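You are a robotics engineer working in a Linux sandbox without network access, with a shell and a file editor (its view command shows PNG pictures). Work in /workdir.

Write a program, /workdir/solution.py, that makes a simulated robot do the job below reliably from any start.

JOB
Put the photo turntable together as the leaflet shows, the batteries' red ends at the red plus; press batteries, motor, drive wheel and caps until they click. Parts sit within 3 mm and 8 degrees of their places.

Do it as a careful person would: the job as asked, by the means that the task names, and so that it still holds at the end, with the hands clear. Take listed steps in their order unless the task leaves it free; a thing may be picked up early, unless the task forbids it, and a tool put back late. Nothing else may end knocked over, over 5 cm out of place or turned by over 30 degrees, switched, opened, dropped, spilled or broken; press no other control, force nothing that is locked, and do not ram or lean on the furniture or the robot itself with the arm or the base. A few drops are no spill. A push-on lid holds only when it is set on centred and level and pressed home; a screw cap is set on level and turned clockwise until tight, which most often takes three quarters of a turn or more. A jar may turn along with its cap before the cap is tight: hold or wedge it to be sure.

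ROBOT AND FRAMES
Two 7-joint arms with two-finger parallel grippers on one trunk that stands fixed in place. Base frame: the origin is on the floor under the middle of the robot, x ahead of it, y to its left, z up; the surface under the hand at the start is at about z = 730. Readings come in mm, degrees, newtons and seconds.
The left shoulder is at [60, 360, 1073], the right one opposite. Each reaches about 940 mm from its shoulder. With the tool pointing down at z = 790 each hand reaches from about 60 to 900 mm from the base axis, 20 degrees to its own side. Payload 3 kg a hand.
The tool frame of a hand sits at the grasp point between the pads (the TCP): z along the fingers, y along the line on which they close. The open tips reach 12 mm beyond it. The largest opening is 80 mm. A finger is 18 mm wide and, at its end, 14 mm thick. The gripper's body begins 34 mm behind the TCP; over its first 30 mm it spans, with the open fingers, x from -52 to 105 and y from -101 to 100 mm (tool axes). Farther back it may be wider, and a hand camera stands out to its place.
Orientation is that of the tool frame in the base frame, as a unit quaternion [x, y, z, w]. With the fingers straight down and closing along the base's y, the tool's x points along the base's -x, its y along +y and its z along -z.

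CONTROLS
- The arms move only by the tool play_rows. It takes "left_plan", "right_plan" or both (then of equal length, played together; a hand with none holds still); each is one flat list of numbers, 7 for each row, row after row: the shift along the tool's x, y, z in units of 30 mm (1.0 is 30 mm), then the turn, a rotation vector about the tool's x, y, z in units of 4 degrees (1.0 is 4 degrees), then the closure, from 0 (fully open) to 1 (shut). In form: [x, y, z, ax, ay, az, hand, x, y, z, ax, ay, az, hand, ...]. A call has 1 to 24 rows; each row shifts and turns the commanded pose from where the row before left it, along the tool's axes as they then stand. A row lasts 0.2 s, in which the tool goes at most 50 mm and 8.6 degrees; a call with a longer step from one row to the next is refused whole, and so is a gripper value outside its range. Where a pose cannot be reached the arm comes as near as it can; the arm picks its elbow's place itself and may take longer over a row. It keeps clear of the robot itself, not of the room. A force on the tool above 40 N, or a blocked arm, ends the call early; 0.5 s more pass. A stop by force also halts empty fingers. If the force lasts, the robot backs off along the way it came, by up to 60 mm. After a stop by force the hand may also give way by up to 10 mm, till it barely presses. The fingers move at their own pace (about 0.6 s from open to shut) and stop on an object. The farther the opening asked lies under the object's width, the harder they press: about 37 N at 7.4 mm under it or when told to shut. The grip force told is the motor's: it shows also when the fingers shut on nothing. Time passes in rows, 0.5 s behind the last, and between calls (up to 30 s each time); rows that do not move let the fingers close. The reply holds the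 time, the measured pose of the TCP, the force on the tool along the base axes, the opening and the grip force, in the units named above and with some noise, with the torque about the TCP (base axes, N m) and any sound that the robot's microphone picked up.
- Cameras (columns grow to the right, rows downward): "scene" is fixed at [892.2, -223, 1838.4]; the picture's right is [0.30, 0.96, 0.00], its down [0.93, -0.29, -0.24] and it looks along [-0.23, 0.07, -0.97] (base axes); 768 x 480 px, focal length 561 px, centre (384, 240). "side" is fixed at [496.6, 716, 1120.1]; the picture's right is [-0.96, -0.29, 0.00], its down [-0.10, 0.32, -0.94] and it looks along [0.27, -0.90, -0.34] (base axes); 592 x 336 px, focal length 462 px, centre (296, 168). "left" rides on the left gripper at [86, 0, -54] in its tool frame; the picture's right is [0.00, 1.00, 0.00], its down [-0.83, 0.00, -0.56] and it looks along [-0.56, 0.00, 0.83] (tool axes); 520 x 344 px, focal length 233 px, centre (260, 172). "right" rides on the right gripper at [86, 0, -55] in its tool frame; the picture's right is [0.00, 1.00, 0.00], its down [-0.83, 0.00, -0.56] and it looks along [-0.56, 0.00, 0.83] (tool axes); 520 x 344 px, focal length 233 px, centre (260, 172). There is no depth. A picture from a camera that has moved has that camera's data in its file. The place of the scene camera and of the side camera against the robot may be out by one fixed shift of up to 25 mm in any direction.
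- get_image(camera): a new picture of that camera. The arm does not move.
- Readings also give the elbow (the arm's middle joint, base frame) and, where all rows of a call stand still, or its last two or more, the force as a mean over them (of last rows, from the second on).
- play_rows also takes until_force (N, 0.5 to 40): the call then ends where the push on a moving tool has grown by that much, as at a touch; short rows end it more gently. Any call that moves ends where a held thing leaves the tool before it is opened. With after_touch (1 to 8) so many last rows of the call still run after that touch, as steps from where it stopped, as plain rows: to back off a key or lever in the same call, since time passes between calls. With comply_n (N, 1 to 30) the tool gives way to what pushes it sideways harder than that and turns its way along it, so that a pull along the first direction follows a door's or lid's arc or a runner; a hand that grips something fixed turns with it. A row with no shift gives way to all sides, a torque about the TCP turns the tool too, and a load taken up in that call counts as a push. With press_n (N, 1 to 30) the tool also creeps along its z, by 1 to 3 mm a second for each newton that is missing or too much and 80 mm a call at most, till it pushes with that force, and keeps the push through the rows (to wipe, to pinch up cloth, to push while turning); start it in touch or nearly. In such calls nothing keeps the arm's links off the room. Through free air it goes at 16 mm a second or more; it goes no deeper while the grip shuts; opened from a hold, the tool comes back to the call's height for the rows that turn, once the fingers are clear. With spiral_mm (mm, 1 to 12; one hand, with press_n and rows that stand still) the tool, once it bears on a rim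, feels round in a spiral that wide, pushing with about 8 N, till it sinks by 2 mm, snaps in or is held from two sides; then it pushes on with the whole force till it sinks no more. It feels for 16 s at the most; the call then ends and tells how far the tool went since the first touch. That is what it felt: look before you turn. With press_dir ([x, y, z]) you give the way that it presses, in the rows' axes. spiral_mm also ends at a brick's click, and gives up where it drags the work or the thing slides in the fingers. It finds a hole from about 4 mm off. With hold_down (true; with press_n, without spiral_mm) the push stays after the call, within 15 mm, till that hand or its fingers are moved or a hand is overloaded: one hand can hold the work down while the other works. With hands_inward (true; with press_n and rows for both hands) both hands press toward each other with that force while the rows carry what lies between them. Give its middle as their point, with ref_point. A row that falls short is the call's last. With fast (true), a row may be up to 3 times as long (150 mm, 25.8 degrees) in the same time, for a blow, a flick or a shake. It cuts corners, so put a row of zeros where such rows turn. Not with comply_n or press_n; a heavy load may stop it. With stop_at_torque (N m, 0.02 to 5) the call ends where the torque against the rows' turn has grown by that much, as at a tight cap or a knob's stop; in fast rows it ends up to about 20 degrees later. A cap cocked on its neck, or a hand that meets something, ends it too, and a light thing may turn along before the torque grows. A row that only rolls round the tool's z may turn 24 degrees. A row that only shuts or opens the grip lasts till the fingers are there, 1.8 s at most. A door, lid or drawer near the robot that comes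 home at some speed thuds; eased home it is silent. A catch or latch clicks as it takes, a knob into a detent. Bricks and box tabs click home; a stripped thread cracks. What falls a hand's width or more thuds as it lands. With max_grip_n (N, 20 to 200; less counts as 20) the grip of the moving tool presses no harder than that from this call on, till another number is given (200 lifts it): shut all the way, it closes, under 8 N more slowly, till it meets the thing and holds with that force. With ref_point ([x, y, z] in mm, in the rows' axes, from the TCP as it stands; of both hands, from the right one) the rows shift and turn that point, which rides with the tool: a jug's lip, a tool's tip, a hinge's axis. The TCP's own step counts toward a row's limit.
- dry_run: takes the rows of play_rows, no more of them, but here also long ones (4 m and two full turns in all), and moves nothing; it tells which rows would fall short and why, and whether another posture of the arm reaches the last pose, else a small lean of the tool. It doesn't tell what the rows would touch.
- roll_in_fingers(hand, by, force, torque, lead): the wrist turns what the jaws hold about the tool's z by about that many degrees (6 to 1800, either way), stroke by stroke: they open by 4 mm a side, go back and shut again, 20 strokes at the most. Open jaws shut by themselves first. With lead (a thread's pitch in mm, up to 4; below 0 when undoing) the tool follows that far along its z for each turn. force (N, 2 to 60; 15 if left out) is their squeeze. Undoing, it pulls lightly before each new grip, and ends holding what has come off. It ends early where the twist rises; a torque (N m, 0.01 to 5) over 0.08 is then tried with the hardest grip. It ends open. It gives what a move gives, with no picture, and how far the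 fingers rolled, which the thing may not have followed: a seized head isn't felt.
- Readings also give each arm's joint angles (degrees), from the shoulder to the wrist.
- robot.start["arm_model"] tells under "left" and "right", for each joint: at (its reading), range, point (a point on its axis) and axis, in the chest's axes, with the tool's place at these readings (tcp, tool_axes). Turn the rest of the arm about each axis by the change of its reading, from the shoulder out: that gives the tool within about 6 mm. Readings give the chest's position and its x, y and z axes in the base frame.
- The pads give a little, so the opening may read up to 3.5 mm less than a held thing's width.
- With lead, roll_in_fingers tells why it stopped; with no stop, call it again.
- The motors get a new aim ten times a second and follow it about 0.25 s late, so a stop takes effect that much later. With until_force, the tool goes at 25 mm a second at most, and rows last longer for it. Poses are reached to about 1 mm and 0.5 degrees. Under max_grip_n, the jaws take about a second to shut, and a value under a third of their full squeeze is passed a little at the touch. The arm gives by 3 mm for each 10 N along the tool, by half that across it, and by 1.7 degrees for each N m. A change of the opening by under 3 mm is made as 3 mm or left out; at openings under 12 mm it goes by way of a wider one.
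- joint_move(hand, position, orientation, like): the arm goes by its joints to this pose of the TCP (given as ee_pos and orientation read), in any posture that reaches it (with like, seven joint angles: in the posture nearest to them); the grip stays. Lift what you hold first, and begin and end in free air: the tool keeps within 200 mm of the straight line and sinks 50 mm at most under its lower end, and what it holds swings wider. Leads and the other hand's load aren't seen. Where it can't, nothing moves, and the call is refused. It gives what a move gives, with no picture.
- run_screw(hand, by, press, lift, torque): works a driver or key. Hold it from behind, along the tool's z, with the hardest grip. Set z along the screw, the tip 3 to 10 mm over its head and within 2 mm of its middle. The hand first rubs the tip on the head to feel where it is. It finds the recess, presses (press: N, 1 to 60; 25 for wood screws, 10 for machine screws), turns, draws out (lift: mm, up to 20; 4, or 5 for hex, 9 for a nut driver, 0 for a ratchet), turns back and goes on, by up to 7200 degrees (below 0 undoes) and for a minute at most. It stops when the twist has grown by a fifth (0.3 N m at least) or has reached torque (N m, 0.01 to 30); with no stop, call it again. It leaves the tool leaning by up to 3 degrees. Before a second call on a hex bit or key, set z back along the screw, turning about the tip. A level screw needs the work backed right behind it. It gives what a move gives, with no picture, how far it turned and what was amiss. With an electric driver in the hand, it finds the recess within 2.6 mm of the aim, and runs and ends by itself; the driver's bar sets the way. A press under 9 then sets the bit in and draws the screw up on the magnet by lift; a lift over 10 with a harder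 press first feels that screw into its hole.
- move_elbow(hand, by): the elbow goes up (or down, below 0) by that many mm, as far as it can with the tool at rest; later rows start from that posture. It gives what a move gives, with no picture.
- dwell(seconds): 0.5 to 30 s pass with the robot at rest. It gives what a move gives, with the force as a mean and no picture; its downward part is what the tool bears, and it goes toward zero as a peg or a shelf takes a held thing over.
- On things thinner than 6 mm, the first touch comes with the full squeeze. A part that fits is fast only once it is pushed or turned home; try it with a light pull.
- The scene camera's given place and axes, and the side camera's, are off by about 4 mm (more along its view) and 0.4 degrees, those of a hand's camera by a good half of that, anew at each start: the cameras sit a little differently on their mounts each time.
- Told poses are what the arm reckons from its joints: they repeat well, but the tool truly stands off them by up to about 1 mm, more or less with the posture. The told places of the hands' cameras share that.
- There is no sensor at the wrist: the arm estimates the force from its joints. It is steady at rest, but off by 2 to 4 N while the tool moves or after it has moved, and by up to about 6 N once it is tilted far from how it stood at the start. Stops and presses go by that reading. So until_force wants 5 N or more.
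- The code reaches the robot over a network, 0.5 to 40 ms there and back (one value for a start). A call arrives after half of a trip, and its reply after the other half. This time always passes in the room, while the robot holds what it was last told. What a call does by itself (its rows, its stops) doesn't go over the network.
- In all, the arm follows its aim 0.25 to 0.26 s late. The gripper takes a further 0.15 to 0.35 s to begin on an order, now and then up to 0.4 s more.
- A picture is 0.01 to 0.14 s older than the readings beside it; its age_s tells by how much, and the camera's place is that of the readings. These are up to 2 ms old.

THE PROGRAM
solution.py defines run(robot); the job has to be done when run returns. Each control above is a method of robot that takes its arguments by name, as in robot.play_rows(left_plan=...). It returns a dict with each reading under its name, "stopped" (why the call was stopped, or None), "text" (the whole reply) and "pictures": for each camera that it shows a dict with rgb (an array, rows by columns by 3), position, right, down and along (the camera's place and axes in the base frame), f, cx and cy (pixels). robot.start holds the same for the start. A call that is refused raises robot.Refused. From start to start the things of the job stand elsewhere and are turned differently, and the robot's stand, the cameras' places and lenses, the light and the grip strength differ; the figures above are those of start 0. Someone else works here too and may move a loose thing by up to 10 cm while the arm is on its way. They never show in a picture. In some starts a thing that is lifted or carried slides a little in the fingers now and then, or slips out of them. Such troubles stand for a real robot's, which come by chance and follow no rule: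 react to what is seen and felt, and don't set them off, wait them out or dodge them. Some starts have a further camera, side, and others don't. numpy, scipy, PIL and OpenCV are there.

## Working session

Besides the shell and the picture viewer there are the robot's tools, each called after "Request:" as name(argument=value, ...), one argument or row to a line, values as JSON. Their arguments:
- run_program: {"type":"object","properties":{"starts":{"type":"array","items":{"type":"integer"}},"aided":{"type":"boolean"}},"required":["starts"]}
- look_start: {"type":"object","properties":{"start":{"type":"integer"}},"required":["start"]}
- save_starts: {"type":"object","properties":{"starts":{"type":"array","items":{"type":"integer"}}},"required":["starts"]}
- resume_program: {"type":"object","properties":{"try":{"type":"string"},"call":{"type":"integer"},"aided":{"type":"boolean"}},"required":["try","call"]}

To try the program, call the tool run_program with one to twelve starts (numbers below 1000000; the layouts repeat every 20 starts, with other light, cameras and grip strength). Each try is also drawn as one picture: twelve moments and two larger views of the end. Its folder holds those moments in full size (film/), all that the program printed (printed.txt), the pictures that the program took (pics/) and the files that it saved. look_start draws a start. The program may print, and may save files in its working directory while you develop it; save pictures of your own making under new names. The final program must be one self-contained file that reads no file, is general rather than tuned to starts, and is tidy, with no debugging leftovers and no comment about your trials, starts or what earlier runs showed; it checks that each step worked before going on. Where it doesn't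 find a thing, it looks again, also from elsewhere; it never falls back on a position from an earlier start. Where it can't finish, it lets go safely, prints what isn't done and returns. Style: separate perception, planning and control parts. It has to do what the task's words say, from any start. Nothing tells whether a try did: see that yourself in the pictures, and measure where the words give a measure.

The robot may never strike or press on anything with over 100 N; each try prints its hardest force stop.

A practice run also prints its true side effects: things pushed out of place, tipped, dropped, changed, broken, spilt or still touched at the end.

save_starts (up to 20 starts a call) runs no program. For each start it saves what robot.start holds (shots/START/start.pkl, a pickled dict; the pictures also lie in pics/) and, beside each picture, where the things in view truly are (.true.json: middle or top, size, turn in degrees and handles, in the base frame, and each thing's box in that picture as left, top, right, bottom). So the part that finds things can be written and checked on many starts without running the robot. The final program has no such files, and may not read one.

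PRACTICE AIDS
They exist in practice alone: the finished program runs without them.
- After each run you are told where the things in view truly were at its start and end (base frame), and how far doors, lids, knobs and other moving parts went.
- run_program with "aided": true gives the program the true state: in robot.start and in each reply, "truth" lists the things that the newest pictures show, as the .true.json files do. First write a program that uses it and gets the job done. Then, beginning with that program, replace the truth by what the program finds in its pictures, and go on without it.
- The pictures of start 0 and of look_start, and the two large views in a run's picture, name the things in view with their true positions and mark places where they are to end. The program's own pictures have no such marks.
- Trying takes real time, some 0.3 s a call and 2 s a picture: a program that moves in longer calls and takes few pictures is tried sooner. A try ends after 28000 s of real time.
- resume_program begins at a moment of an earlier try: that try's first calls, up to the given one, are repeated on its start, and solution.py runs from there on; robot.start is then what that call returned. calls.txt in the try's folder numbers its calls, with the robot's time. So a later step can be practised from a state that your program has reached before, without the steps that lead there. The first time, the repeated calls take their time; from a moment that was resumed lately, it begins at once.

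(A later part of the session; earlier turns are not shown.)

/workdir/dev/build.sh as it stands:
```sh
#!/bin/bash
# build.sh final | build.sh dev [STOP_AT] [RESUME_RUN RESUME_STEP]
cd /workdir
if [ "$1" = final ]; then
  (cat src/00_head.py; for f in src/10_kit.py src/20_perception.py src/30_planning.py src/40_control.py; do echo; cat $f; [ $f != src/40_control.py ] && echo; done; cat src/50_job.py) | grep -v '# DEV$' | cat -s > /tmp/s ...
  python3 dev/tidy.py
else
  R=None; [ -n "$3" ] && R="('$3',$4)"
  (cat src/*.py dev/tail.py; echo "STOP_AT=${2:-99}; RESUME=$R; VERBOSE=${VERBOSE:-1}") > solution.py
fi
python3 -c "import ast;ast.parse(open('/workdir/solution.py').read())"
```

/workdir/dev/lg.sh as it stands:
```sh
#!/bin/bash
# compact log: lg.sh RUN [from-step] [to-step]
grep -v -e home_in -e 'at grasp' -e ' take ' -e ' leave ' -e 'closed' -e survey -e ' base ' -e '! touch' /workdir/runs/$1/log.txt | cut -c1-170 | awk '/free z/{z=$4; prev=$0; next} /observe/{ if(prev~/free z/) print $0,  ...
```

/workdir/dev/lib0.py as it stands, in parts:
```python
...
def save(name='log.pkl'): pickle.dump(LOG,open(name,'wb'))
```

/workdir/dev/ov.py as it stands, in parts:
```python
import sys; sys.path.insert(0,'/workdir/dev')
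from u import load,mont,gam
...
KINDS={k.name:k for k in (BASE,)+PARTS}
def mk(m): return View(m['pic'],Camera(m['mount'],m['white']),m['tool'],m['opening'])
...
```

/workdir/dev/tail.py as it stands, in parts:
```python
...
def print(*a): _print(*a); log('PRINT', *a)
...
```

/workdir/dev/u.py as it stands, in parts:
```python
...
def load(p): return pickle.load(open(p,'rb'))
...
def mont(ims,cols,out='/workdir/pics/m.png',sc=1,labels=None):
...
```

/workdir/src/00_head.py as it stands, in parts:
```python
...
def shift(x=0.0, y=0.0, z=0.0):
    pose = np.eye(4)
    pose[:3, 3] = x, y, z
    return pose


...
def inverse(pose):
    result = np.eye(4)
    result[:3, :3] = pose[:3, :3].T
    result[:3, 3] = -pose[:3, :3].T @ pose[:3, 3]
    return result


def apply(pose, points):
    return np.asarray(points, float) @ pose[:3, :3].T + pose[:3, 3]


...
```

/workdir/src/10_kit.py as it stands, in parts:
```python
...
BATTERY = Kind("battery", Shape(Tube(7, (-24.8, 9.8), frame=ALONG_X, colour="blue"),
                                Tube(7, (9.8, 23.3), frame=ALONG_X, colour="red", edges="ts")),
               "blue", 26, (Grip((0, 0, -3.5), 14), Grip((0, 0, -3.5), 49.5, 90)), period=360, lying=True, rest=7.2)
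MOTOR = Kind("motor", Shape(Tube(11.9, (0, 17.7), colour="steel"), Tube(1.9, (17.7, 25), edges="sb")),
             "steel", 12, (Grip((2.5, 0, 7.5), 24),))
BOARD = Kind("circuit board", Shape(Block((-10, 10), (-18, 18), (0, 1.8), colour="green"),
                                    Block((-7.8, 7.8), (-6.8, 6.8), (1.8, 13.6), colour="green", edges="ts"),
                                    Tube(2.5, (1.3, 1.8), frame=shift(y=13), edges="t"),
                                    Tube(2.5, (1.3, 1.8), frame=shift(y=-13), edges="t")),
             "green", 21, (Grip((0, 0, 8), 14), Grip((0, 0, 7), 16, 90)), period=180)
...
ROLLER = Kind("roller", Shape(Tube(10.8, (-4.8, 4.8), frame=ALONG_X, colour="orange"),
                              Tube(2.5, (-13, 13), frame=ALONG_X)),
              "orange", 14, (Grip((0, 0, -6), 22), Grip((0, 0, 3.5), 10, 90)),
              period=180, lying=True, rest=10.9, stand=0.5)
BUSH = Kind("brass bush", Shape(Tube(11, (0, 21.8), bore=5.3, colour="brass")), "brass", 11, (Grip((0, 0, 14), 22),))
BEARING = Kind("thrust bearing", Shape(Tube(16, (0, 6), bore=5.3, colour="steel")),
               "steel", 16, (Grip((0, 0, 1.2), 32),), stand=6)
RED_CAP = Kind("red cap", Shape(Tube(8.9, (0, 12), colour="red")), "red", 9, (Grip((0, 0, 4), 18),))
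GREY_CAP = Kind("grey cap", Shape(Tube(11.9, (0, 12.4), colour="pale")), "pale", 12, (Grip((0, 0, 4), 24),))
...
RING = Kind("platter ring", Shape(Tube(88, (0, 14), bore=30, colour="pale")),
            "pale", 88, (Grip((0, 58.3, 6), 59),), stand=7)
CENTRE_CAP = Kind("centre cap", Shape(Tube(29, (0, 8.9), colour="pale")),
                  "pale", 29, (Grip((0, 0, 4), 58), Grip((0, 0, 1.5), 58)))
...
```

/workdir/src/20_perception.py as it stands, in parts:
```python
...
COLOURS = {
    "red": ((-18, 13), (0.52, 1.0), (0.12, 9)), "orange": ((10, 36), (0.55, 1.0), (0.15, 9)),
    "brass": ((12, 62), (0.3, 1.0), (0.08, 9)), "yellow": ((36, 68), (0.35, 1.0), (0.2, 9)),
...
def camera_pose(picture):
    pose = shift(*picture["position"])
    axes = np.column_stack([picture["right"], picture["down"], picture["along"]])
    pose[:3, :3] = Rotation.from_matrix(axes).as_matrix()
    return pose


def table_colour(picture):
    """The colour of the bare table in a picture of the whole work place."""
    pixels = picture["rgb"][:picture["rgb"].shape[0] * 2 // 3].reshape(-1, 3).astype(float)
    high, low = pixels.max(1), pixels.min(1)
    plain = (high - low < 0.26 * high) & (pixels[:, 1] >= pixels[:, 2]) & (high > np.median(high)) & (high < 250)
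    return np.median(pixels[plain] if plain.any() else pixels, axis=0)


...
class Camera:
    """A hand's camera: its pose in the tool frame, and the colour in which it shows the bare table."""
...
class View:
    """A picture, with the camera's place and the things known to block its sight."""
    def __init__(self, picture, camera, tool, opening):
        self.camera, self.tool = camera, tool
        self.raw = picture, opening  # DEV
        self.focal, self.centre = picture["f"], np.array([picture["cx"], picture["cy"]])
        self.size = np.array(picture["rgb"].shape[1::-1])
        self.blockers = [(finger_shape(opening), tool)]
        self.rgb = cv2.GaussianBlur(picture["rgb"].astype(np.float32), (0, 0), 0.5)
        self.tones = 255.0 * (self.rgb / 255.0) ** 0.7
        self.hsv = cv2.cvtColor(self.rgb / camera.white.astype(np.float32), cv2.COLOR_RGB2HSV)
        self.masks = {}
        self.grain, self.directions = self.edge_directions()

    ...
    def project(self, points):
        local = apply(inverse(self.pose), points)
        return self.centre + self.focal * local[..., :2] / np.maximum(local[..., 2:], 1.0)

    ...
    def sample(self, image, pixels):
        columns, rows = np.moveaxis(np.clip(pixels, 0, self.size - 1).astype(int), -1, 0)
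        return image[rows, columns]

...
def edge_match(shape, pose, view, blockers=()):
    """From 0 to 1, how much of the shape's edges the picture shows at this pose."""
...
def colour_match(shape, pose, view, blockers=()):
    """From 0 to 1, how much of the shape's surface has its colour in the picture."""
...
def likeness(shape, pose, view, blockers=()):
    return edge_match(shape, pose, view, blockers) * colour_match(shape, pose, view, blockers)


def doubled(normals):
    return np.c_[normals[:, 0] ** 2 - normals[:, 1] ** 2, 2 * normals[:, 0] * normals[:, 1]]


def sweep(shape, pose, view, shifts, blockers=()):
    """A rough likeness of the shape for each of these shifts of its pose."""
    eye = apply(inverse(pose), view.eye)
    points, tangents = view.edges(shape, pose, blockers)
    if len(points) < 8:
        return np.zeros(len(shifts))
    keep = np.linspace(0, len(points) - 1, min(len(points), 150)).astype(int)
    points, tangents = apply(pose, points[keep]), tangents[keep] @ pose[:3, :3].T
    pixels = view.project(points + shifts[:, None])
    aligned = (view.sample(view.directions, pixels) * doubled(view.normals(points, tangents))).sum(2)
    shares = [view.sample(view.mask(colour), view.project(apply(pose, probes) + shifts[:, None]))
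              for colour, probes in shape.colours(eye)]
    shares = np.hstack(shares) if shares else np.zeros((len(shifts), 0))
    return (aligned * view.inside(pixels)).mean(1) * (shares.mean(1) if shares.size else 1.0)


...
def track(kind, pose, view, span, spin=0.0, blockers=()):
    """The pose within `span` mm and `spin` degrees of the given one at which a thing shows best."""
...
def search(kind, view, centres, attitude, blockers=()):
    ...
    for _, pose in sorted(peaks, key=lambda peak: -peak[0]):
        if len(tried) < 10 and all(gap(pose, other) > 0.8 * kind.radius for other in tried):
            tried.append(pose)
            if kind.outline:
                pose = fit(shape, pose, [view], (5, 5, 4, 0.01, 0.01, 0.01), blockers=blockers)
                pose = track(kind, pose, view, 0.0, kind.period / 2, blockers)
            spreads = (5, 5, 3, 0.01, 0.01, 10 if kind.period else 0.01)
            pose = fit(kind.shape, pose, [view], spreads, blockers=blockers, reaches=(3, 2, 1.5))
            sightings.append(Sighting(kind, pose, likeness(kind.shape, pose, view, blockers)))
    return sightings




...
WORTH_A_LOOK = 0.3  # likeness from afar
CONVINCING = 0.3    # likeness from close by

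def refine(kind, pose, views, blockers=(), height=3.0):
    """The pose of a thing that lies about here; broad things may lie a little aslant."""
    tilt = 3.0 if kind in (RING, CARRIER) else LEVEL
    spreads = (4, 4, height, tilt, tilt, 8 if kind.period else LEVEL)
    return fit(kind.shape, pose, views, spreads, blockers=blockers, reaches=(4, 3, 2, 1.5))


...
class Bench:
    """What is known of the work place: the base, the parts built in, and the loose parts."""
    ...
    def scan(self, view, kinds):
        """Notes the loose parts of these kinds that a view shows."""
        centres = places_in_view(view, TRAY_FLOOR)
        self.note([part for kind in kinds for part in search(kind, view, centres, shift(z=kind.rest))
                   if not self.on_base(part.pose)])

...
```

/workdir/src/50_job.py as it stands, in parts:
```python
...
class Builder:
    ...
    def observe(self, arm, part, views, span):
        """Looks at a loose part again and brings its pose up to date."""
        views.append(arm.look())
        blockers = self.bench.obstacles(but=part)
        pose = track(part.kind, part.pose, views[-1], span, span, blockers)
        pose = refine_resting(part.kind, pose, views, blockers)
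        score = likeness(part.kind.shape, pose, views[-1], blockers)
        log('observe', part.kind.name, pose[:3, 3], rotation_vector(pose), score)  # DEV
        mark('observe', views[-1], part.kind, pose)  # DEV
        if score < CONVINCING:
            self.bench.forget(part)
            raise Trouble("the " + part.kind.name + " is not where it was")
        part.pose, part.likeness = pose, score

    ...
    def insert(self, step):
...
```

Request:
resume_program(
  try="014_start26",
  call=277,
  aided=true,
)

```text
start 26: the program ran to its end; ended at 437 s after 52 calls; force stops 0; side effects: none; picture: runs/015_start26/film.png
truly, at the start (base frame, mm): turntable base middle [785.0, -200.0, 759.0], turned -90.0 degrees; roller middle [669.0, -355.0, 747.0], turned -90.0 degrees; roller middle [669.0, -407.0, 747.0], turned -90.0 degrees; roller middle [669.0, -459.0, 747.0], turned -90.0 degrees; roller middle [669.0, -511.0, 747.0], turned -90.0 degrees; roller middle [669.0, -563.0, 747.0], turned -90.0 degrees; roller middle [669.0, -615.0, 747.0], turned -90.0 degrees; circuit board middle [688.0, 48.0, 742.0], turned -93.0 degrees; brass bush middle [740.0, -360.0, 746.0], turned -90.0 degrees; thrust bearing middle [740.0, -425.0, 744.0], turned -90.0 degrees; carrier wheel middle [805.0, -553.0, 745.0], turned -90.0 degrees; platter ring middle [826.0, 152.0, 749.0], turned -93.0 degrees; battery middle [694.0, 203.0, 742.0], turned -93.0 degrees; battery middle [690.0, 123.0, 742.0], turned -93.0 degrees; motor middle [805.0, -360.0, 748.0], turned -90.0 degrees; drive wheel middle [805.0, -425.0, 739.0], turned -90.0 degrees
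truly, at the end (base frame, mm): turntable base middle [726.0, -200.0, 759.0], turned -90.0 degrees; roller middle [808.0, -235.0, 759.0], turned 150.0 degrees; roller middle [809.0, -165.0, 759.0], turned -150.0 degrees; roller middle [747.0, -129.0, 759.0], turned -90.0 degrees; roller middle [669.0, -511.0, 747.0], turned -90.0 degrees; roller middle [669.0, -563.0, 747.0], turned -90.0 degrees; roller middle [669.0, -615.0, 747.0], turned -90.0 degrees; circuit board middle [747.0, -162.0, 752.0], turned -91.0 degrees; brass bush middle [740.0, -360.0, 746.0], turned -90.0 degrees; thrust bearing middle [740.0, -425.0, 744.0], turned -90.0 degrees; carrier wheel middle [805.0, -553.0, 745.0], turned -90.0 degrees; platter ring middle [827.0, 153.0, 749.0], turned -92.0 degrees; battery middle [715.0, -200.0, 754.0], turned -91.0 degrees; battery middle [779.0, -200.0, 753.0], turned -91.0 degrees; motor middle [747.0, -236.0, 755.0], turned 0.0 degrees; drive wheel middle [747.0, -236.0, 765.0], turned 0.0 degrees
the roller is not where it was
the roller is not where it was
the roller is not where it was
the roller is not where it was
the roller is not where it was
Traceback (most recent call last):
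  File "solution.py", line 1503, in run
    checkpoint(b); b.build_in(step)
                   ~~~~~~~~~~^^^^^^
  File "solution.py", line 1424, in build_in
    self.insert(step)
    ~~~~~~~~~~~^^^^^^
  File "solution.py", line 1351, in insert
    self.check_hold(arm, view)
    ~~~~~~~~~~~~~~~^^^^^^^^^^^
  File "solution.py", line 1303, in check_hold
    kind = arm.load.kind
           ^^^^^^^^^^^^^
AttributeError: 'NoneType' object has no attribute 'kind'
```

```bash
cd /workdir; dev/lg.sh 015_start26 | head -30; python3 dev/ov.py 015_start26 4 observe
```

```text
 278 === step 7 roller t 0
 283 observe roller [668.36 -458.18 746.40] [0.00 -0.00 89.69] 0.42 fz 0.24
 291 hold [-0.01 0.01 -0.62] [0.00 0.01 0.06] 0.55
 295 probe 0 0 [-0.41 0.30 8.96] entry 13 [0.20 1.90 -0.50]
 296 down [0.09 0.30 0.46] [-0.60 1.80 1.60] False
 299 placed [-0.44 -0.17 -0.31] 0.48
 299 === step 8 roller t 398.90
 304 observe roller [668.52 -509.85 746.40] [-0.00 0.00 90.11] 0.28 fz 0.64
 304 PRINT the roller is not where it was
 309 observe roller [668.46 -561.50 745.90] [0.00 -0.00 89.84] 0.15 fz 0.24
 309 PRINT the roller is not where it was
 314 observe roller [668.53 -613.76 746.40] [0.00 -0.00 89.89] 0.26 fz 0.50
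 314 PRINT the roller is not where it was
 322 observe roller [668.50 -510.11 746.40] [0.00 -0.00 89.78] 0.15 fz 0.58
 322 PRINT the roller is not where it was
 327 observe roller [668.53 -613.81 746.40] [-0.00 0.00 90.04] 0.21 fz 0.56
 327 PRINT the roller is not where it was
 329 PRINT Traceback (most recent call last):
  File "solution.py", line 1503, in run
    checkpoint(b); b.build_in(step)
                   ~~~~~~~~~~^^^^^^
  File "solution.py", line 1424, in build_in
    self.insert(step)
    ~~~~~~~~~~~^^^^^^
  File "solution.py", line 1351, in insert
    self.check_hold(arm, view)
    ~~~~~~~~~~~~~~~^^^^^^^^^^^
  File "solution.py", line 1303, in check_hold
    kind = arm.load.kind
           ^^^^^^^^^^^^^
```

View /workdir/pics/m.png

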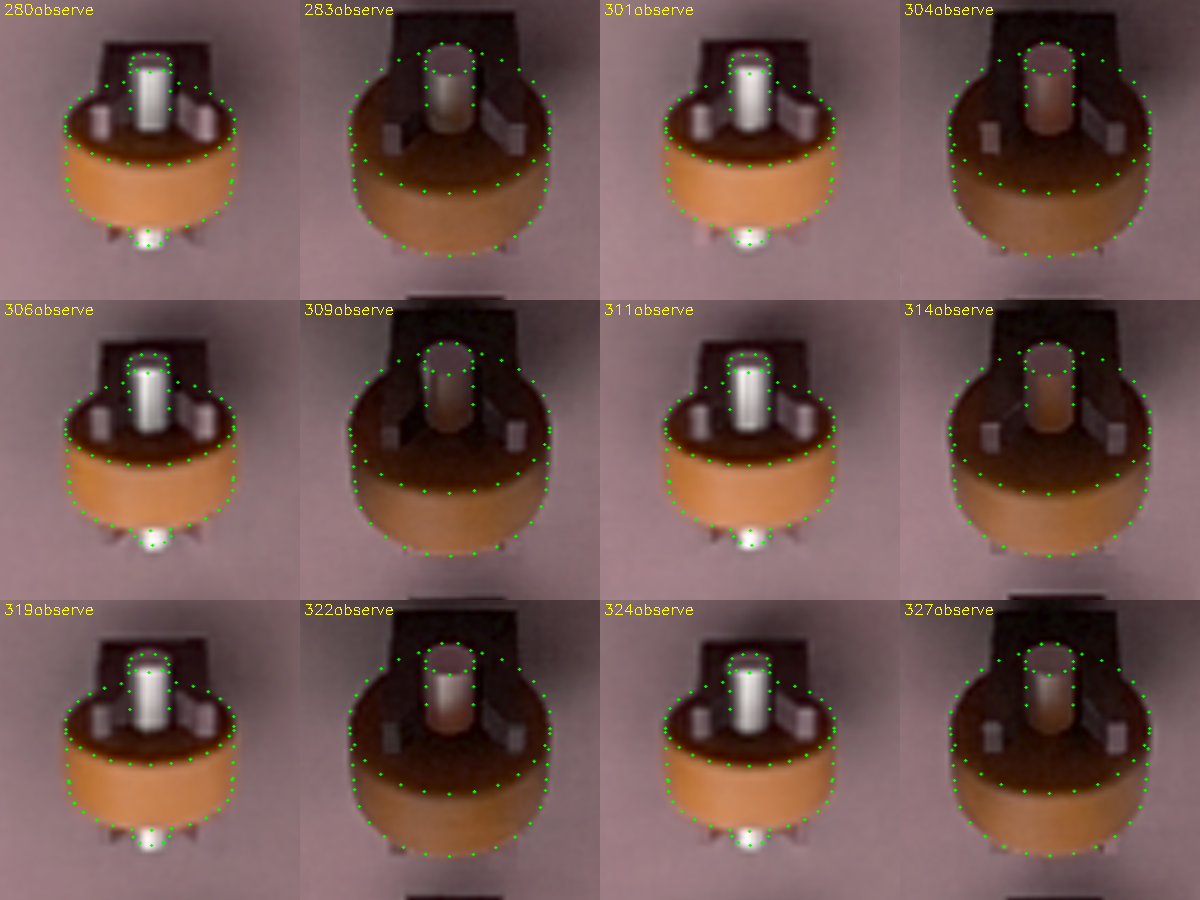

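```bash
cd /workdir; cat > /tmp/t2.py <<'E'
import sys; sys.path.insert(0,'/workdir/dev')
from ov import *
import collections
R=collections.defaultdict(list)
for run in ('012_start26','014_start26','015_start26'):
  for m in load(f'runs/{run}/marks.pkl'):
    if m['tag'] in('observe','hold','placed'):
        v=mk(m); pose=m['pose']; k=KINDS[m['kind']]
        neg=[]
        for d in ((30,0),(-30,0),(0,26),(0,-26),(45,20)):
            p=shift(*d)@pose
            p=refine(k,p,[v]); neg.append((round(edge_match(k.shape,p,v),2),round(colour_match(k.shape,p,v),2)))
        R[k.name,m['tag']].append((round(edge_match(k.shape,pose,v),2),round(colour_match(k.shape,pose,v),2),max(neg)))
for k,v in R.items(): print(k,v[:12])
E
python3 /tmp/t2.py | cut -c1-420
```

```text
('battery', 'observe') [(0.84, 0.86, (0.42, 0.26)), (0.74, 0.81, (0.38, 0.3)), (0.89, 0.83, (0.31, 0.26)), (0.02, 0.0, (0.24, 0.25)), (0.85, 0.97, (0.32, 0.23)), (0.8, 0.94, (0.35, 0.17)), (0.8, 0.86, (0.41, 0.11)), (0.91, 0.86, (0.33, 0.0)), (0.91, 0.81, (0.79, 1.0)), (0.9, 0.86, (0.32, 0.26)), (0.92, 0.81, (0.78, 1.0)), (0.91, 0.86, (0.34, 0.0))]
('battery', 'hold') [(0.82, 0.86, (0.31, 0.16)), (0.76, 0.85, (0.31, 0.16)), (0.85, 0.88, (0.44, 0.0)), (0.74, 0.91, (0.49, 0.0)), (0.74, 0.9, (0.38, 0.89))]
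('battery', 'placed') [(0.63, 0.9, (0.35, 0.15)), (0.74, 0.81, (0.37, 0.3))]
('motor', 'observe') [(0.87, 1.0, (0.26, 1.0)), (0.7, 1.0, (0.35, 1.0))]
('motor', 'hold') [(0.76, 1.0, (0.31, 0.8))]
('motor', 'placed') [(0.63, 0.67, (0.2, 1.0))]
('circuit board', 'observe') [(0.85, 1.0, (0.24, 0.0)), (0.87, 1.0, (0.17, 0.0))]
('circuit board', 'hold') [(0.45, 1.0, (0.19, 0.0))]
('circuit board', 'placed') [(0.71, 0.62, (0.3, 0.0))]
('drive wheel', 'observe') [(0.94, 1.0, (0.11, 0.0)), (0.95, 1.0, (0.21, 0.0))]
('drive wheel', 'hold') [(0.88, 0.94, (0.15, 0.06))]
('drive wheel', 'placed') [(0.93, 1.0, (0.22, 0.0))]
('roller', 'observe') [(0.7, 0.86, (0.21, 0.0)), (0.75, 0.57, (0.19, 0.0)), (0.71, 0.86, (0.19, 0.0)), (0.7, 0.64, (0.1, 0.0)), (0.69, 0.86, (0.21, 0.0)), (0.72, 0.57, (0.25, 0.0)), (0.72, 0.79, (0.2, 0.0)), (0.74, 0.57, (0.24, 0.0)), (0.7, 0.79, (0.19, 0.0)), (0.66, 0.43, (0.1, 0.0)), (0.68, 0.86, (0.2, 0.0)), (0.69, 0.21, (0.32, 0.0))]
('roller', 'hold') [(0.54, 1.0, (0.11, 0.0)), (0.68, 1.0, (0.17, 0.0)), (0.7, 1.0, (0.17, 0.0)), (0.55, 1.0, (0.14, 0.0))]
('roller', 'placed') [(0.61, 0.71, (0.22, 0.0)), (0.61, 0.71, (0.21, 1.0)), (0.59, 0.64, (0.18, 0.0))]
```

```bash
cd /workdir; python3 - <<'E'
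p='src/20_perception.py'; s=open(p).read()
s=s.replace('''def doubled(''','''def presence(shape, pose, view, blockers=()):
    """As `likeness`, but for close views, in which the hand's shadow takes much of the colour away."""
    return edge_match(shape, pose, view, blockers) * min(1.0, 5 * colour_match(shape, pose, view, blockers))


def doubled(''')
s=s.replace("CONVINCING = 0.3 ","CONVINCING = 0.45").replace('"orange": ((10, 36), (0.55, 1.0), (0.15, 9))','"orange": ((8, 36), (0.55, 1.0), (0.08, 9))')
open(p,'w').write(s)
p='src/50_job.py'; s=open(p).read()
s=s.replace("score = likeness(part.kind.shape, pose, views[-1], blockers)","score = presence(part.kind.shape, pose, views[-1], blockers)")
s=s.replace("likeness(kind.shape, pose, view","presence(kind.shape, pose, view")
open(p,'w').write(s)
E
dev/build.sh dev 15 015_start26 8; sed -n 295,302p runs/015_start26/calls.txt
```

```text
295 394.8 s play_rows
296 395.9 s play_rows
297 397.4 s play_rows
298 398.9 s play_rows
299 398.9 s get_image
300 403.2 s play_rows
301 403.2 s get_image
302 404.4 s play_rows
```

Request:
resume_program(
  try="015_start26",
  call=299,
  aided=true,
)

```text
start 26: the program ran to its end; ended at 560 s after 142 calls; force stops 0; side effects: none; picture: runs/016_start26/film.png
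truly, at the start (base frame, mm): turntable base middle [785.0, -200.0, 759.0], turned -90.0 degrees; roller middle [669.0, -355.0, 747.0], turned -90.0 degrees; roller middle [669.0, -407.0, 747.0], turned -90.0 degrees; roller middle [669.0, -459.0, 747.0], turned -90.0 degrees; roller middle [669.0, -511.0, 747.0], turned -90.0 degrees; roller middle [669.0, -563.0, 747.0], turned -90.0 degrees; roller middle [669.0, -615.0, 747.0], turned -90.0 degrees; circuit board middle [688.0, 48.0, 742.0], turned -93.0 degrees; brass bush middle [740.0, -360.0, 746.0], turned -90.0 degrees; thrust bearing middle [740.0, -425.0, 744.0], turned -90.0 degrees; carrier wheel middle [805.0, -553.0, 745.0], turned -90.0 degrees; platter ring middle [826.0, 152.0, 749.0], turned -93.0 degrees; battery middle [694.0, 203.0, 742.0], turned -93.0 degrees; battery middle [690.0, 123.0, 742.0], turned -93.0 degrees; motor middle [805.0, -360.0, 748.0], turned -90.0 degrees; drive wheel middle [805.0, -425.0, 739.0], turned -90.0 degrees
truly, at the end (base frame, mm): turntable base middle [726.0, -200.0, 759.0], turned -90.0 degrees; roller middle [808.0, -235.0, 759.0], turned 150.0 degrees; roller middle [809.0, -165.0, 759.0], turned -150.0 degrees; roller middle [747.0, -129.0, 759.0], turned -90.0 degrees; roller middle [747.0, -271.0, 759.0], turned -90.0 degrees; roller middle [685.0, -164.0, 759.0], turned 150.0 degrees; roller middle [686.0, -236.0, 759.0], turned -150.0 degrees; circuit board middle [747.0, -162.0, 752.0], turned -91.0 degrees; brass bush middle [747.0, -200.0, 753.0], turned -135.0 degrees; thrust bearing middle [747.0, -200.0, 767.0], turned 0.0 degrees; carrier wheel middle [805.0, -553.0, 745.0], turned -90.0 degrees; platter ring middle [827.0, 153.0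, 749.0], turned -92.0 degrees; battery middle [715.0, -200.0, 754.0], turned -91.0 degrees; battery middle [779.0, -200.0, 753.0], turned -91.0 degrees; motor middle [747.0, -236.0, 755.0], turned 0.0 degrees; drive wheel middle [747.0, -236.0, 765.0], turned 0.0 degrees
the red cap is not where it was
the red cap is not where it was
the red cap is not where it was
the red cap is not where it was
the red cap is not where it was
Traceback (most recent call last):
  File "solution.py", line 1508, in run
    checkpoint(b); b.build_in(step)
                   ~~~~~~~~~~^^^^^^
  File "solution.py", line 1429, in build_in
    self.insert(step)
    ~~~~~~~~~~~^^^^^^
  File "solution.py", line 1356, in insert
    self.check_hold(arm, view)
    ~~~~~~~~~~~~~~~^^^^^^^^^^^
  File "solution.py", line 1308, in check_hold
    kind = arm.load.kind
           ^^^^^^^^^^^^^
AttributeError: 'NoneType' object has no attribute 'kind'
```

```bash
cd /workdir; dev/lg.sh $(ls runs | tail -1) | head -90
```

```text
 300 === step 8 roller t 0
 305 observe roller [668.54 -510.15 746.40] [0.00 -0.00 89.71] 0.70 fz -0.07
 313 hold [-0.01 -0.05 -0.27] [-0.00 0.04 0.02] 0.72
 317 probe 0 0 [-0.02 0.25 9.12] entry 13 [0.00 0.60 0.70]
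 318 down [-0.02 0.55 0.22] [0.40 1.10 0.60] False
 321 placed [0.10 0.43 -0.17] 0.62
 321 === step 9 roller t 422.80
 326 observe roller [668.56 -562.22 746.40] [-0.00 0.00 89.73] 0.68 fz 0.30
 334 hold [-0.01 -0.03 -0.88] [-0.00 0.01 -0.08] 0.63
 338 probe 0 0 [0.05 0.29 8.84] entry 13 [-0.20 1.30 0.30]
 339 down [-0.05 0.19 0.34] [1.10 0.80 1.20] False
 342 placed [-0.35 0.08 -0.12] 0.56
 342 === step 10 roller t 446.60
 347 observe roller [668.61 -614.02 746.40] [-0.00 0.00 89.61] 0.71 fz -0.08
 355 hold [-0.01 -0.04 -0.49] [-0.00 -0.00 -0.01] 0.63
 359 probe 0 0 [0.49 -0.48 9.51] entry 13 [0.10 2.10 0.80]
 360 down [0.39 0.12 0.81] [0.40 2.40 0.10] False
 363 placed [0.48 -0.24 -0.29] 0.62
 363 === step 11 brass bush t 470.50
 368 observe brass bush [740.12 -359.68 735.00] [-0.00 -0.00 -0.00] 0.94 fz -0.21
 376 hold [-0.01 0.02 -0.15] [-0.00 0.08 -0.00] 0.83
 380 probe 0 0 [0.22 -0.10 42.05] entry 46 [-1.10 1.00 1.00]
 381 down [-0.18 0.60 3.05] [-0.50 1.00 0.30] False
 384 placed [-0.40 0.06 0.08] 0.89
 384 === step 12 thrust bearing t 494.80
 389 observe thrust bearing [740.31 -424.70 741.00] [-0.00 -0.00 -0.00] 0.84 fz 0.62
 397 hold [0.01 -0.05 -0.01] [0.01 -0.05 -0.00] 0.77
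 401 probe 0 0 [-0.07 0.25 20.81] entry 24 [0.00 1.00 0.40]
 402 down [-0.37 0.05 0.31] [0.10 1.50 1.50] False
 405 placed [-0.29 -0.57 0.37] 0.84
 405 === step 13 red cap t 519.00
 407 observe red cap [756.47 -8.51 731.10] [0.00 0.00 -0.00] 0.27
 407 PRINT the red cap is not where it was
 412 observe red cap [760.95 -9.54 723.84] [-0.00 -0.00 -0.00] 0.33
 412 PRINT the red cap is not where it was
 420 observe red cap [761.13 -9.30 723.49] [0.00 -0.00 -0.00] 0.37
 420 PRINT the red cap is not where it was
 431 observe red cap [761.19 -9.10 723.41] [0.00 -0.00 -0.00] 0.38
 431 PRINT the red cap is not where it was
 439 observe red cap [761.09 -9.31 723.71] [0.00 -0.00 -0.00] 0.35
 439 PRINT the red cap is not where it was
 441 PRINT Traceback (most recent call last):
  File "solution.py", line 1508, in run
    checkpoint(b); b.build_in(step)
                   ~~~~~~~~~~^^^^^^
  File "solution.py", line 1429, in build_in
    self.insert(step)
    ~~~~~~~~~~~^^^^^^
  File "solution.py", line 1356, in insert
    self.check_hold(arm, view)
    ~~~~~~~~~~~~~~~^^^^^^^^^^^
  File "solution.py", line 1308, in check_hold
    kind = arm.load.kind
           ^^^^^^^^^^^^^
AttributeError: 'NoneType' object has no attribute 'kind'

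 441 end t 560.20
```

```bash
cd /workdir; python3 dev/ov.py 016_start26 3 cap; python3 - <<'E'
import sys; sys.path.insert(0,'/workdir/dev')
from u import *
M=load('runs/016_start26/marks.pkl')
m=[m for m in M if m['kind']=='red cap'][1]
a=np.array(Image.open('pics/m.png')); b=m['pic']['rgb']
W=np.zeros((a.shape[0]+344,max(a.shape[1],520),3),np.uint8); W[:a.shape[0],:a.shape[1]]=a; W[a.shape[0]:,:520]=b
Image.fromarray(W).save('pics/m.png')
E
```

```text
(no output)
```

View /workdir/pics/m.png

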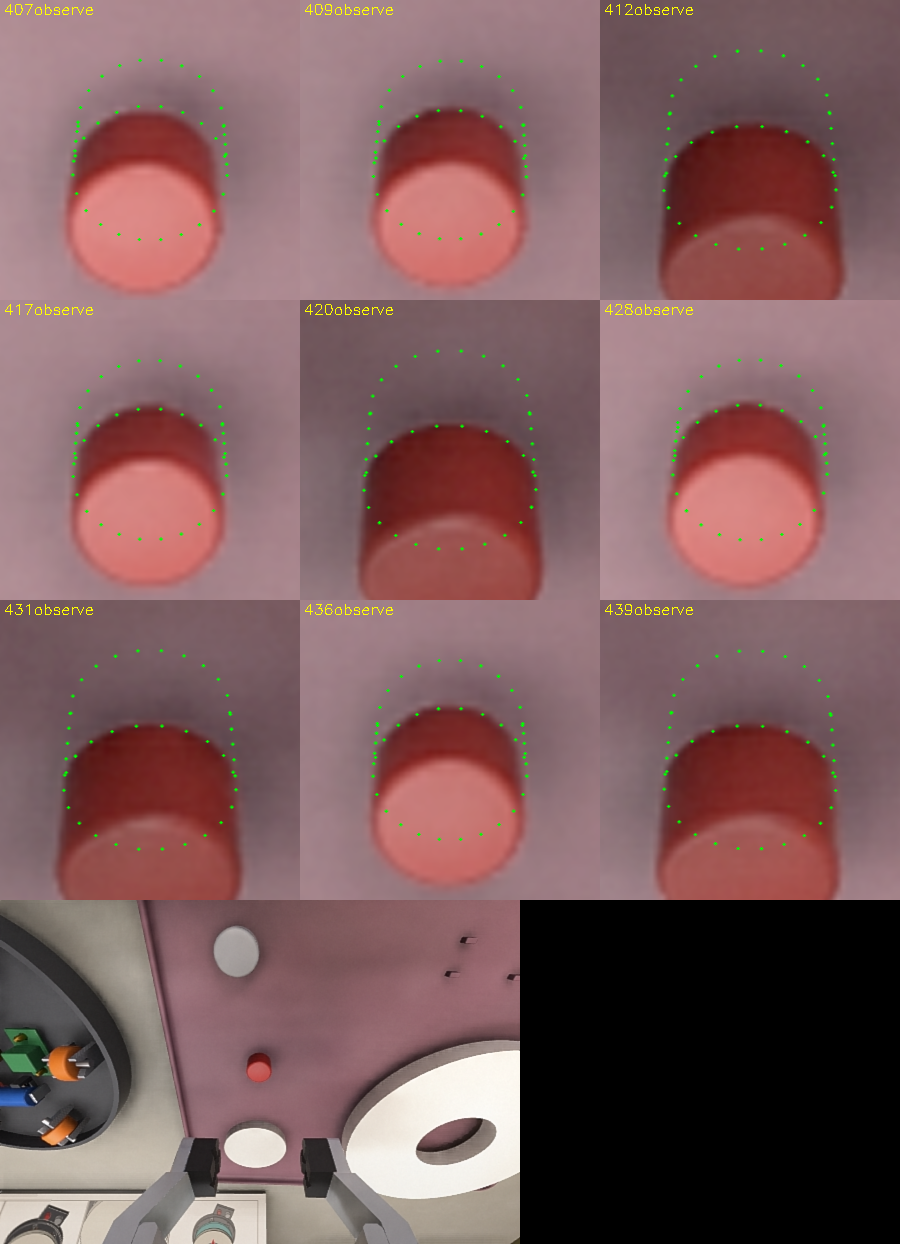

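```bash
cd /workdir; cat > /tmp/t3.py <<'E'
import sys; sys.path.insert(0,'/workdir/dev')
from ov import *
import glob, json, collections
M=load('runs/016_start26/marks.pkl')
for m in [m for m in M if m['kind']=='red cap'][:3]:
    v=mk(m); p=v.project(np.array([[750,-8,747.],[775,-30,735],[720,10,735]])); print(np.round(v.sample(v.hsv,p).astype(float),2).tolist())
print(len(glob.glob('shots/*')), glob.glob('shots/0/*')+glob.glob('shots/0/pics/*'))
E
python3 /tmp/t3.py; cat dev/t_survey.py
```

```text
[[0.14, 0.77, 0.55], [324.89, 0.22, 0.84], [336.99, 0.26, 0.74]]
[[359.2, 0.75, 0.52], [324.46, 0.22, 0.79], [332.96, 0.26, 0.7]]
[[0.8, 0.8, 0.45], [320.57, 0.19, 0.54], [340.66, 0.28, 0.48]]
20 ['shots/0/start.pkl', 'shots/0/pics', 'shots/0/pics/000_scene.png', 'shots/0/pics/000_left.json', 'shots/0/pics/000_left.png', 'shots/0/pics/000_side.true.json', 'shots/0/pics/000_scene.json', 'shots/0/pics/000_scene.true.json', 'shots/0/pics/000_right.true.json', 'shots/0/pics/000_right.png', 'shots/0/pics/000_left.true.json', 'shots/0/pics/000_side.json', 'shots/0/pics/000_right.json', 'shots/0/pics/000_side.png']
import sys,time,pickle; sys.path.insert(0,'/workdir/dev')
src=''.join(open(f'/workdir/src/{f}').read() for f in ('00_head.py','10_kit.py','20_perception.py'))
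exec(src)
def mkview(e,cam): return View(e['pic'],cam,e['pose'],e['opening'])
if __name__=='__main__':
  for s in sys.argv[1:]:
    L=pickle.load(open(f'/workdir/runs/007_start{s}/log.pkl','rb'))
    cams={'left':Camera(table_colour(L[0]['pic'])),'right':Camera(table_colour(L[2]['pic']))}
    print('== start',s,cams['left'].white,cams['right'].white)
    for e in L[:3]:
        v=mkview(e,cams[e['hand']]); t0=time.time()
        g=np.array([[x,y,735.] for x in np.arange(580,920,2.5) for y in np.arange(v.eye[1]-330,v.eye[1]+330,2.5)])
        out=[]
        for k in (BASE,)+PARTS:
            S=search(k,v,g,shift(z=k.rest-(5 if k is BASE else 0)))
            out.append(k.name[:9]+':'+' '.join(f'{x.likeness:.2f}@{x.pose[0,3]:.0f},{x.pose[1,3]:.0f}' for x in sorted(S,key=lambda x:-x.likeness)[:6] if x.likeness>.3)) if any(x.likeness>.3 for x in S) else 0
        print(e['tag'],f'{time.time()-t0:.1f}s grain {v.grain:.1f}',' | '.join(out))
        if e['tag']=='surveyM': b=max(search(BASE,v,g,shift(z=-5)),key=lambda x:x.likeness).pose
    V=[mkview(e,cams['right']) for e in L if e['tag'] in('cal','near')]; t0=time.time()
    b[2,3]=730
    b=calibrate(cams['right'],BASE.shape,b,V,(10,10,3,.1,.1,5))
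    print('cal',f'{time.time()-t0:.1f}s',b[:3,3].round(2),rotation_vector(b).round(2),cams['right'].error[:3,3].round(2),rotation_vector(cams['right'].error).round(2))
    for v in V:
        p=fit(BASE.shape,b,[v],(3,3,3,.3,.3,2)); print('  ',(p[:3,3]-b[:3,3]).round(2),rotation_vector(p@inverse(b)).round(2),round(likeness(BASE.shape,p,v),2),end='')
    print()
```

```bash
cd /workdir; python3 - <<'E'
p='src/20_perception.py'; s=open(p).read()
s=s.replace('"red": ((-18, 13), (0.52, 1.0), (0.12, 9))','"red": ((-9, 13), (0.36, 1.0), (0.1, 9))')
s=s.replace("return edge_match(shape, pose, view, blockers) * colour_match(shape, pose, view, blockers)","return edge_match(shape, pose, view, blockers) * min(1.0, 1.6 * colour_match(shape, pose, view, blockers))")
s=s.replace("(shares.mean(1) if shares.size else 1.0)","(np.minimum(1.0, 0.1 + 1.6 * shares.mean(1)) if shares.size else 1.0)")
open(p,'w').write(s)
E
cat > dev/t_shots.py <<'E'
import sys,time; sys.path.insert(0,'/workdir/dev')
from ov import *
def pose_of(st,side):
    pose=shift(*st[side+'_ee_pos']); pose[:3,:3]=Rotation.from_quat(st[side+'_orientation']).as_matrix(); return pose
def startviews(n):
    st=load(f'/workdir/shots/{n}/start.pkl')
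    for side in ('left','right'):
        pic=st['pictures'][side]; t=pose_of(st,side)
        yield View(pic,Camera(inverse(t)@camera_pose(pic),table_colour(st['pictures']['left'] if side=='left' else pic)),t,80)
if __name__=='__main__':
  for n in map(int,sys.argv[1:]):
    b=Bench(); b.base=shift(810,-220,730)
    v=next(startviews(n)); b.scan(v,(BATTERY,BOARD,RED_CAP,GREY_CAP,RING,CENTRE_CAP,MOTOR,BEARING,ROLLER,BUSH))
    print(n,' '.join(f'{p.kind.name[:5]}:{p.likeness:.2f}' for p in sorted(b.loose,key=lambda p:p.kind.name)))
E
python3 dev/t_shots.py 0 1 2 3 4 5 6 7 8 9 > /tmp/a.txt & python3 dev/t_shots.py 10 11 12 13 14 15 16 17 18 19 > /tmp/b.txt; wait; cat /tmp/a.txt /tmp/b.txt
cat > /tmp/t3.py <<'E'
import sys; sys.path.insert(0,'/workdir/dev')
from ov import *
M=load('runs/016_start26/marks.pkl')
for m in [m for m in M if m['kind']=='red cap'][:3]:
    v=mk(m); p=track(RED_CAP,shift(750,-8,735),v,10); p=refine(RED_CAP,p,[v]); print(p[:3,3],likeness(RED_CAP.shape,p,v), v.sample(v.hsv,v.project(apply(p,[[0,0,12]]))))
E
python3 /tmp/t3.py
```

```text
0 batte:0.71 batte:0.58 centr:0.93 centr:0.46 circu:0.60 grey :0.87 grey :0.49 grey :0.38 grey :0.34 grey :0.33 grey :0.30 motor:0.33 platt:0.94 red c:0.91 red c:0.60 red c:0.59 red c:0.54 red c:0.52 red c:0.49 rolle:0.43 rolle:0.40 rolle:0.40 rolle:0.39 rolle:0.33
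1 batte:0.48 centr:0.77 centr:0.49 centr:0.34 circu:0.60 grey :0.84 grey :0.45 grey :0.42 grey :0.34 grey :0.30 platt:0.84 red c:0.84 red c:0.60 red c:0.30
2 batte:0.74 batte:0.74 centr:0.94 circu:0.71 grey :0.92 motor:0.32 platt:0.94 red c:0.91 red c:0.41 rolle:0.33 thrus:0.37 thrus:0.31 thrus:0.31
3 batte:0.47 batte:0.44 brass:0.34 centr:0.85 centr:0.36 circu:0.67 grey :0.80 grey :0.38 grey :0.38 platt:0.88 red c:0.83 red c:0.48 red c:0.34 red c:0.33 red c:0.31 rolle:0.36 rolle:0.35 rolle:0.34 thrus:0.34 thrus:0.31
4 batte:0.44 batte:0.41 centr:0.84 circu:0.64 grey :0.80 grey :0.40 grey :0.35 motor:0.56 motor:0.30 platt:0.84 red c:0.80 red c:0.48 red c:0.39 red c:0.32 rolle:0.58 rolle:0.55 rolle:0.38 rolle:0.37
5 batte:0.70 batte:0.39 brass:0.32 brass:0.30 centr:0.81 centr:0.42 circu:0.68 grey :0.82 grey :0.30 platt:0.89 red c:0.80 red c:0.36 rolle:0.37 rolle:0.35 rolle:0.35 rolle:0.33 rolle:0.33 rolle:0.32
6 batte:0.55 batte:0.51 brass:0.32 brass:0.31 centr:0.89 centr:0.69 circu:0.66 grey :0.85 grey :0.49 grey :0.31 platt:0.94 red c:0.87 red c:0.32 red c:0.31 thrus:0.33 thrus:0.31
7 batte:0.58 batte:0.55 brass:0.34 centr:0.85 circu:0.69 grey :0.88 grey :0.37 grey :0.31 motor:0.49 motor:0.34 motor:0.31 platt:0.94 red c:0.91 red c:0.39 rolle:0.44 rolle:0.39 rolle:0.31
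8 batte:0.61 batte:0.56 centr:0.80 centr:0.47 circu:0.67 grey :0.85 grey :0.52 grey :0.45 grey :0.38 grey :0.31 motor:0.34 platt:0.95 red c:0.89 red c:0.33 red c:0.31 red c:0.30 rolle:0.41 thrus:0.98 thrus:0.31
9 batte:0.47 batte:0.37 brass:0.31 centr:0.92 circu:0.68 grey :0.89 grey :0.37 grey :0.33 grey :0.33 motor:0.32 platt:0.90 red c:0.90 red c:0.38 red c:0.36 red c:0.33 red c:0.32 rolle:0.53 rolle:0.38 rolle:0.34 thrus:0.31
10 batte:0.61 batte:0.52 brass:0.37 brass:0.30 centr:0.82 centr:0.36 circu:0.68 grey :0.90 grey :0.45 motor:0.38 motor:0.32 motor:0.31 platt:0.93 red c:0.89 red c:0.39 red c:0.32 red c:0.32 rolle:0.44 thrus:0.48 thrus:0.38 thrus:0.32
11 batte:0.63 batte:0.42 centr:0.88 circu:0.67 grey :0.87 grey :0.34 motor:0.33 platt:0.93 red c:0.87 red c:0.35 rolle:0.54 rolle:0.37 rolle:0.36 rolle:0.34 thrus:0.35
12 batte:0.34 brass:0.38 brass:0.34 brass:0.31 centr:0.93 circu:0.68 grey :0.93 grey :0.41 grey :0.38 grey :0.34 platt:0.90 red c:0.84 red c:0.33 red c:0.31 rolle:0.47 rolle:0.38 thrus:0.35
13 batte:0.75 batte:0.43 centr:0.88 centr:0.70 circu:0.71 grey :0.88 grey :0.50 motor:0.59 motor:0.37 platt:0.94 red c:0.91 red c:0.39 red c:0.37
14 batte:0.47 batte:0.44 centr:0.88 centr:0.41 circu:0.68 grey :0.86 grey :0.32 platt:0.93 red c:0.93 red c:0.50 red c:0.37 red c:0.32 red c:0.32 rolle:0.41 thrus:0.34
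15 batte:0.45 batte:0.42 brass:0.31 centr:0.84 circu:0.60 grey :0.77 grey :0.36 grey :0.36 grey :0.33 motor:0.52 platt:0.88 red c:0.83 red c:0.36 red c:0.34 red c:0.32 rolle:0.36 rolle:0.36 rolle:0.35 thrus:0.33
16 batte:0.47 batte:0.40 brass:0.39 brass:0.31 centr:0.78 circu:0.67 grey :0.86 grey :0.60 grey :0.38 motor:0.30 platt:0.86 red c:0.76 red c:0.42 red c:0.31 rolle:0.56 rolle:0.35 thrus:0.36 thrus:0.35 thrus:0.35 thrus:0.30
17 batte:0.51 batte:0.44 centr:0.90 centr:0.50 centr:0.38 circu:0.64 grey :0.86 grey :0.75 grey :0.52 grey :0.37 motor:0.54 motor:0.43 motor:0.38 platt:0.91 red c:0.89 red c:0.38 red c:0.35 red c:0.32 thrus:0.35
18 batte:0.46 batte:0.41 brass:0.35 brass:0.32 brass:0.31 brass:0.31 brass:0.31 centr:0.40 circu:0.67 grey :0.85 motor:0.46 motor:0.41 motor:0.30 red c:0.84 red c:0.33 red c:0.33 rolle:0.40 rolle:0.38 rolle:0.37 thrus:0.40 thrus:0.39 thrus:0.39
19 batte:0.43 batte:0.35 brass:0.34 centr:0.93 circu:0.67 grey :0.86 grey :0.37 motor:0.63 platt:0.94 platt:0.46 red c:0.91 red c:0.37 red c:0.34 red c:0.31 rolle:0.39 rolle:0.32 rolle:0.31
[761.36553012  -9.27788578 735.47436458] 0.9274172962035745 [[356.829        0.46920222   1.1006186 ]]
[761.32382084  -9.80902762 735.4704069 ] 0.9252446775415993 [[357.40652      0.48614562   1.0387536 ]]
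[761.58935068  -9.42605236 735.0432935 ] 0.8800447156553353 [[0.25074992 0.6125776  0.61550146]]
```

```bash
cd /workdir; python3 - <<'E'
import sys; sys.path.insert(0,'/workdir/dev')
from t_shots import *
ims=[]
for n in (18,12,1,17):
    v=next(startviews(n)); ims.append(v.raw[0]['rgb']); print(n,v.camera.white, v.sample(v.hsv,v.project(np.array([[826,160+50,756.],[826,-20,744]]))))
mont(ims,2)
E
```

```text
18 [182. 157. 138.] [[3.3118265e+02 2.4889882e-01 8.8787907e-01]
 [2.1129504e+02 1.9706547e-01 1.7093686e+00]]
12 [150. 146. 139.] [[3.7245514e+01 1.2430224e-02 1.0054685e+00]
 [3.2957990e+02 2.5687978e-01 9.1445190e-01]]
1 [165. 156. 143.] [[2.2381628e+02 2.3217063e-02 1.4198327e+00]
 [2.1862366e+02 1.0780704e-01 1.6652162e+00]]
17 [150. 150. 140.] [[4.3412148e+01 3.4083813e-02 8.3404803e-01]
 [3.3326132e+02 2.4918264e-01 8.9595217e-01]]
```

View /workdir/pics/m.png

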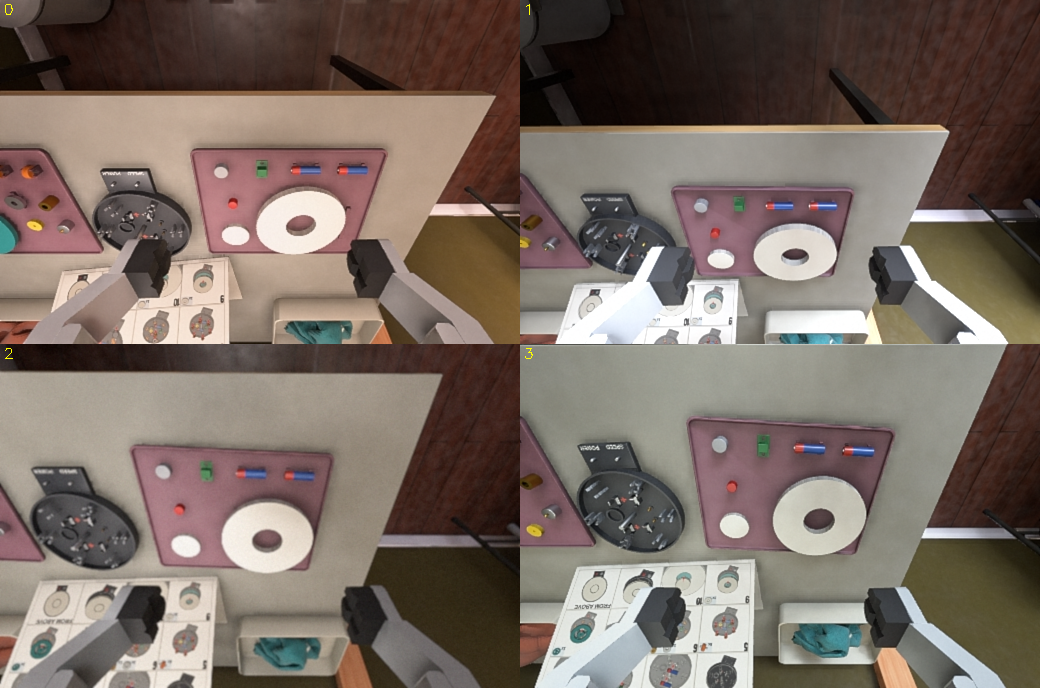

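```bash
cd /workdir; python3 - <<'E'
p='src/20_perception.py'; s=open(p).read()
s=s.replace("""        self.hsv = cv2.cvtColor(self.rgb / camera.white.astype(np.float32), cv2.COLOR_RGB2HSV)
""","""        balanced = np.minimum(self.rgb / camera.white, 255.0 / camera.white.max())
        self.hsv = cv2.cvtColor(balanced.astype(np.float32), cv2.COLOR_RGB2HSV)
""")
open(p,'w').write(s)
E
python3 dev/t_shots.py 18; dev/build.sh dev 15 016_start26 13; grep "=== step 13" runs/016_start26/log.txt; sed -n 404,406p runs/016_start26/calls.txt
```

```text
18 batte:0.46 batte:0.41 brass:0.35 brass:0.32 brass:0.31 brass:0.31 brass:0.31 centr:0.84 centr:0.40 circu:0.67 grey :0.85 motor:0.46 motor:0.41 platt:0.74 red c:0.84 red c:0.33 red c:0.33 rolle:0.40 rolle:0.38 rolle:0.37 thrus:0.39
 405 === step 13 red cap t 519.00
404 519.0 s play_rows
405 519.1 s get_image
406 523.0 s play_rows
```

Request:
resume_program(
  try="016_start26",
  call=405,
  aided=true,
)

```text
start 26: the program ran to its end; ended at 569 s after 45 calls; force stops 0; side effects: none; picture: runs/017_start26/film.png
truly, at the start (base frame, mm): turntable base middle [785.0, -200.0, 759.0], turned -90.0 degrees; roller middle [669.0, -355.0, 747.0], turned -90.0 degrees; roller middle [669.0, -407.0, 747.0], turned -90.0 degrees; roller middle [669.0, -459.0, 747.0], turned -90.0 degrees; roller middle [669.0, -511.0, 747.0], turned -90.0 degrees; roller middle [669.0, -563.0, 747.0], turned -90.0 degrees; roller middle [669.0, -615.0, 747.0], turned -90.0 degrees; circuit board middle [688.0, 48.0, 742.0], turned -93.0 degrees; brass bush middle [740.0, -360.0, 746.0], turned -90.0 degrees; thrust bearing middle [740.0, -425.0, 744.0], turned -90.0 degrees; carrier wheel middle [805.0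, -553.0, 745.0], turned -90.0 degrees; platter ring middle [826.0, 152.0, 749.0], turned -93.0 degrees; battery middle [694.0, 203.0, 742.0], turned -93.0 degrees; battery middle [690.0, 123.0, 742.0], turned -93.0 degrees; motor middle [805.0, -360.0, 748.0], turned -90.0 degrees; drive wheel middle [805.0, -425.0, 739.0], turned -90.0 degrees
truly, at the end (base frame, mm): turntable base middle [727.0, -200.0, 759.0], turned -90.0 degrees; roller middle [808.0, -236.0, 759.0], turned 150.0 degrees; roller middle [809.0, -165.0, 759.0], turned -150.0 degrees; roller middle [748.0, -129.0, 759.0], turned -90.0 degrees; roller middle [747.0, -270.0, 759.0], turned -90.0 degrees; roller middle [686.0, -164.0, 759.0], turned 150.0 degrees; roller middle [686.0, -235.0, 759.0], turned -150.0 degrees; circuit board middle [748.0, -162.0, 752.0], turned -91.0 degrees; brass bush middle [747.0, -200.0, 753.0], turned -135.0 degrees; thrust bearing middle [747.0, -200.0, 767.0], turned -1.0 degrees; carrier wheel middle [805.0, -553.0, 745.0], turned -90.0 degrees; platter ring middle [827.0, 153.0, 749.0], turned -92.0 degrees; battery middle [716.0, -199.0, 754.0], turned -91.0 degrees; battery middle [779.0, -200.0, 753.0], turned -91.0 degrees; motor middle [747.0, -236.0, 755.0], turned 0.0 degrees; drive wheel middle [747.0, -236.0, 765.0], turned -1.0 degrees
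```

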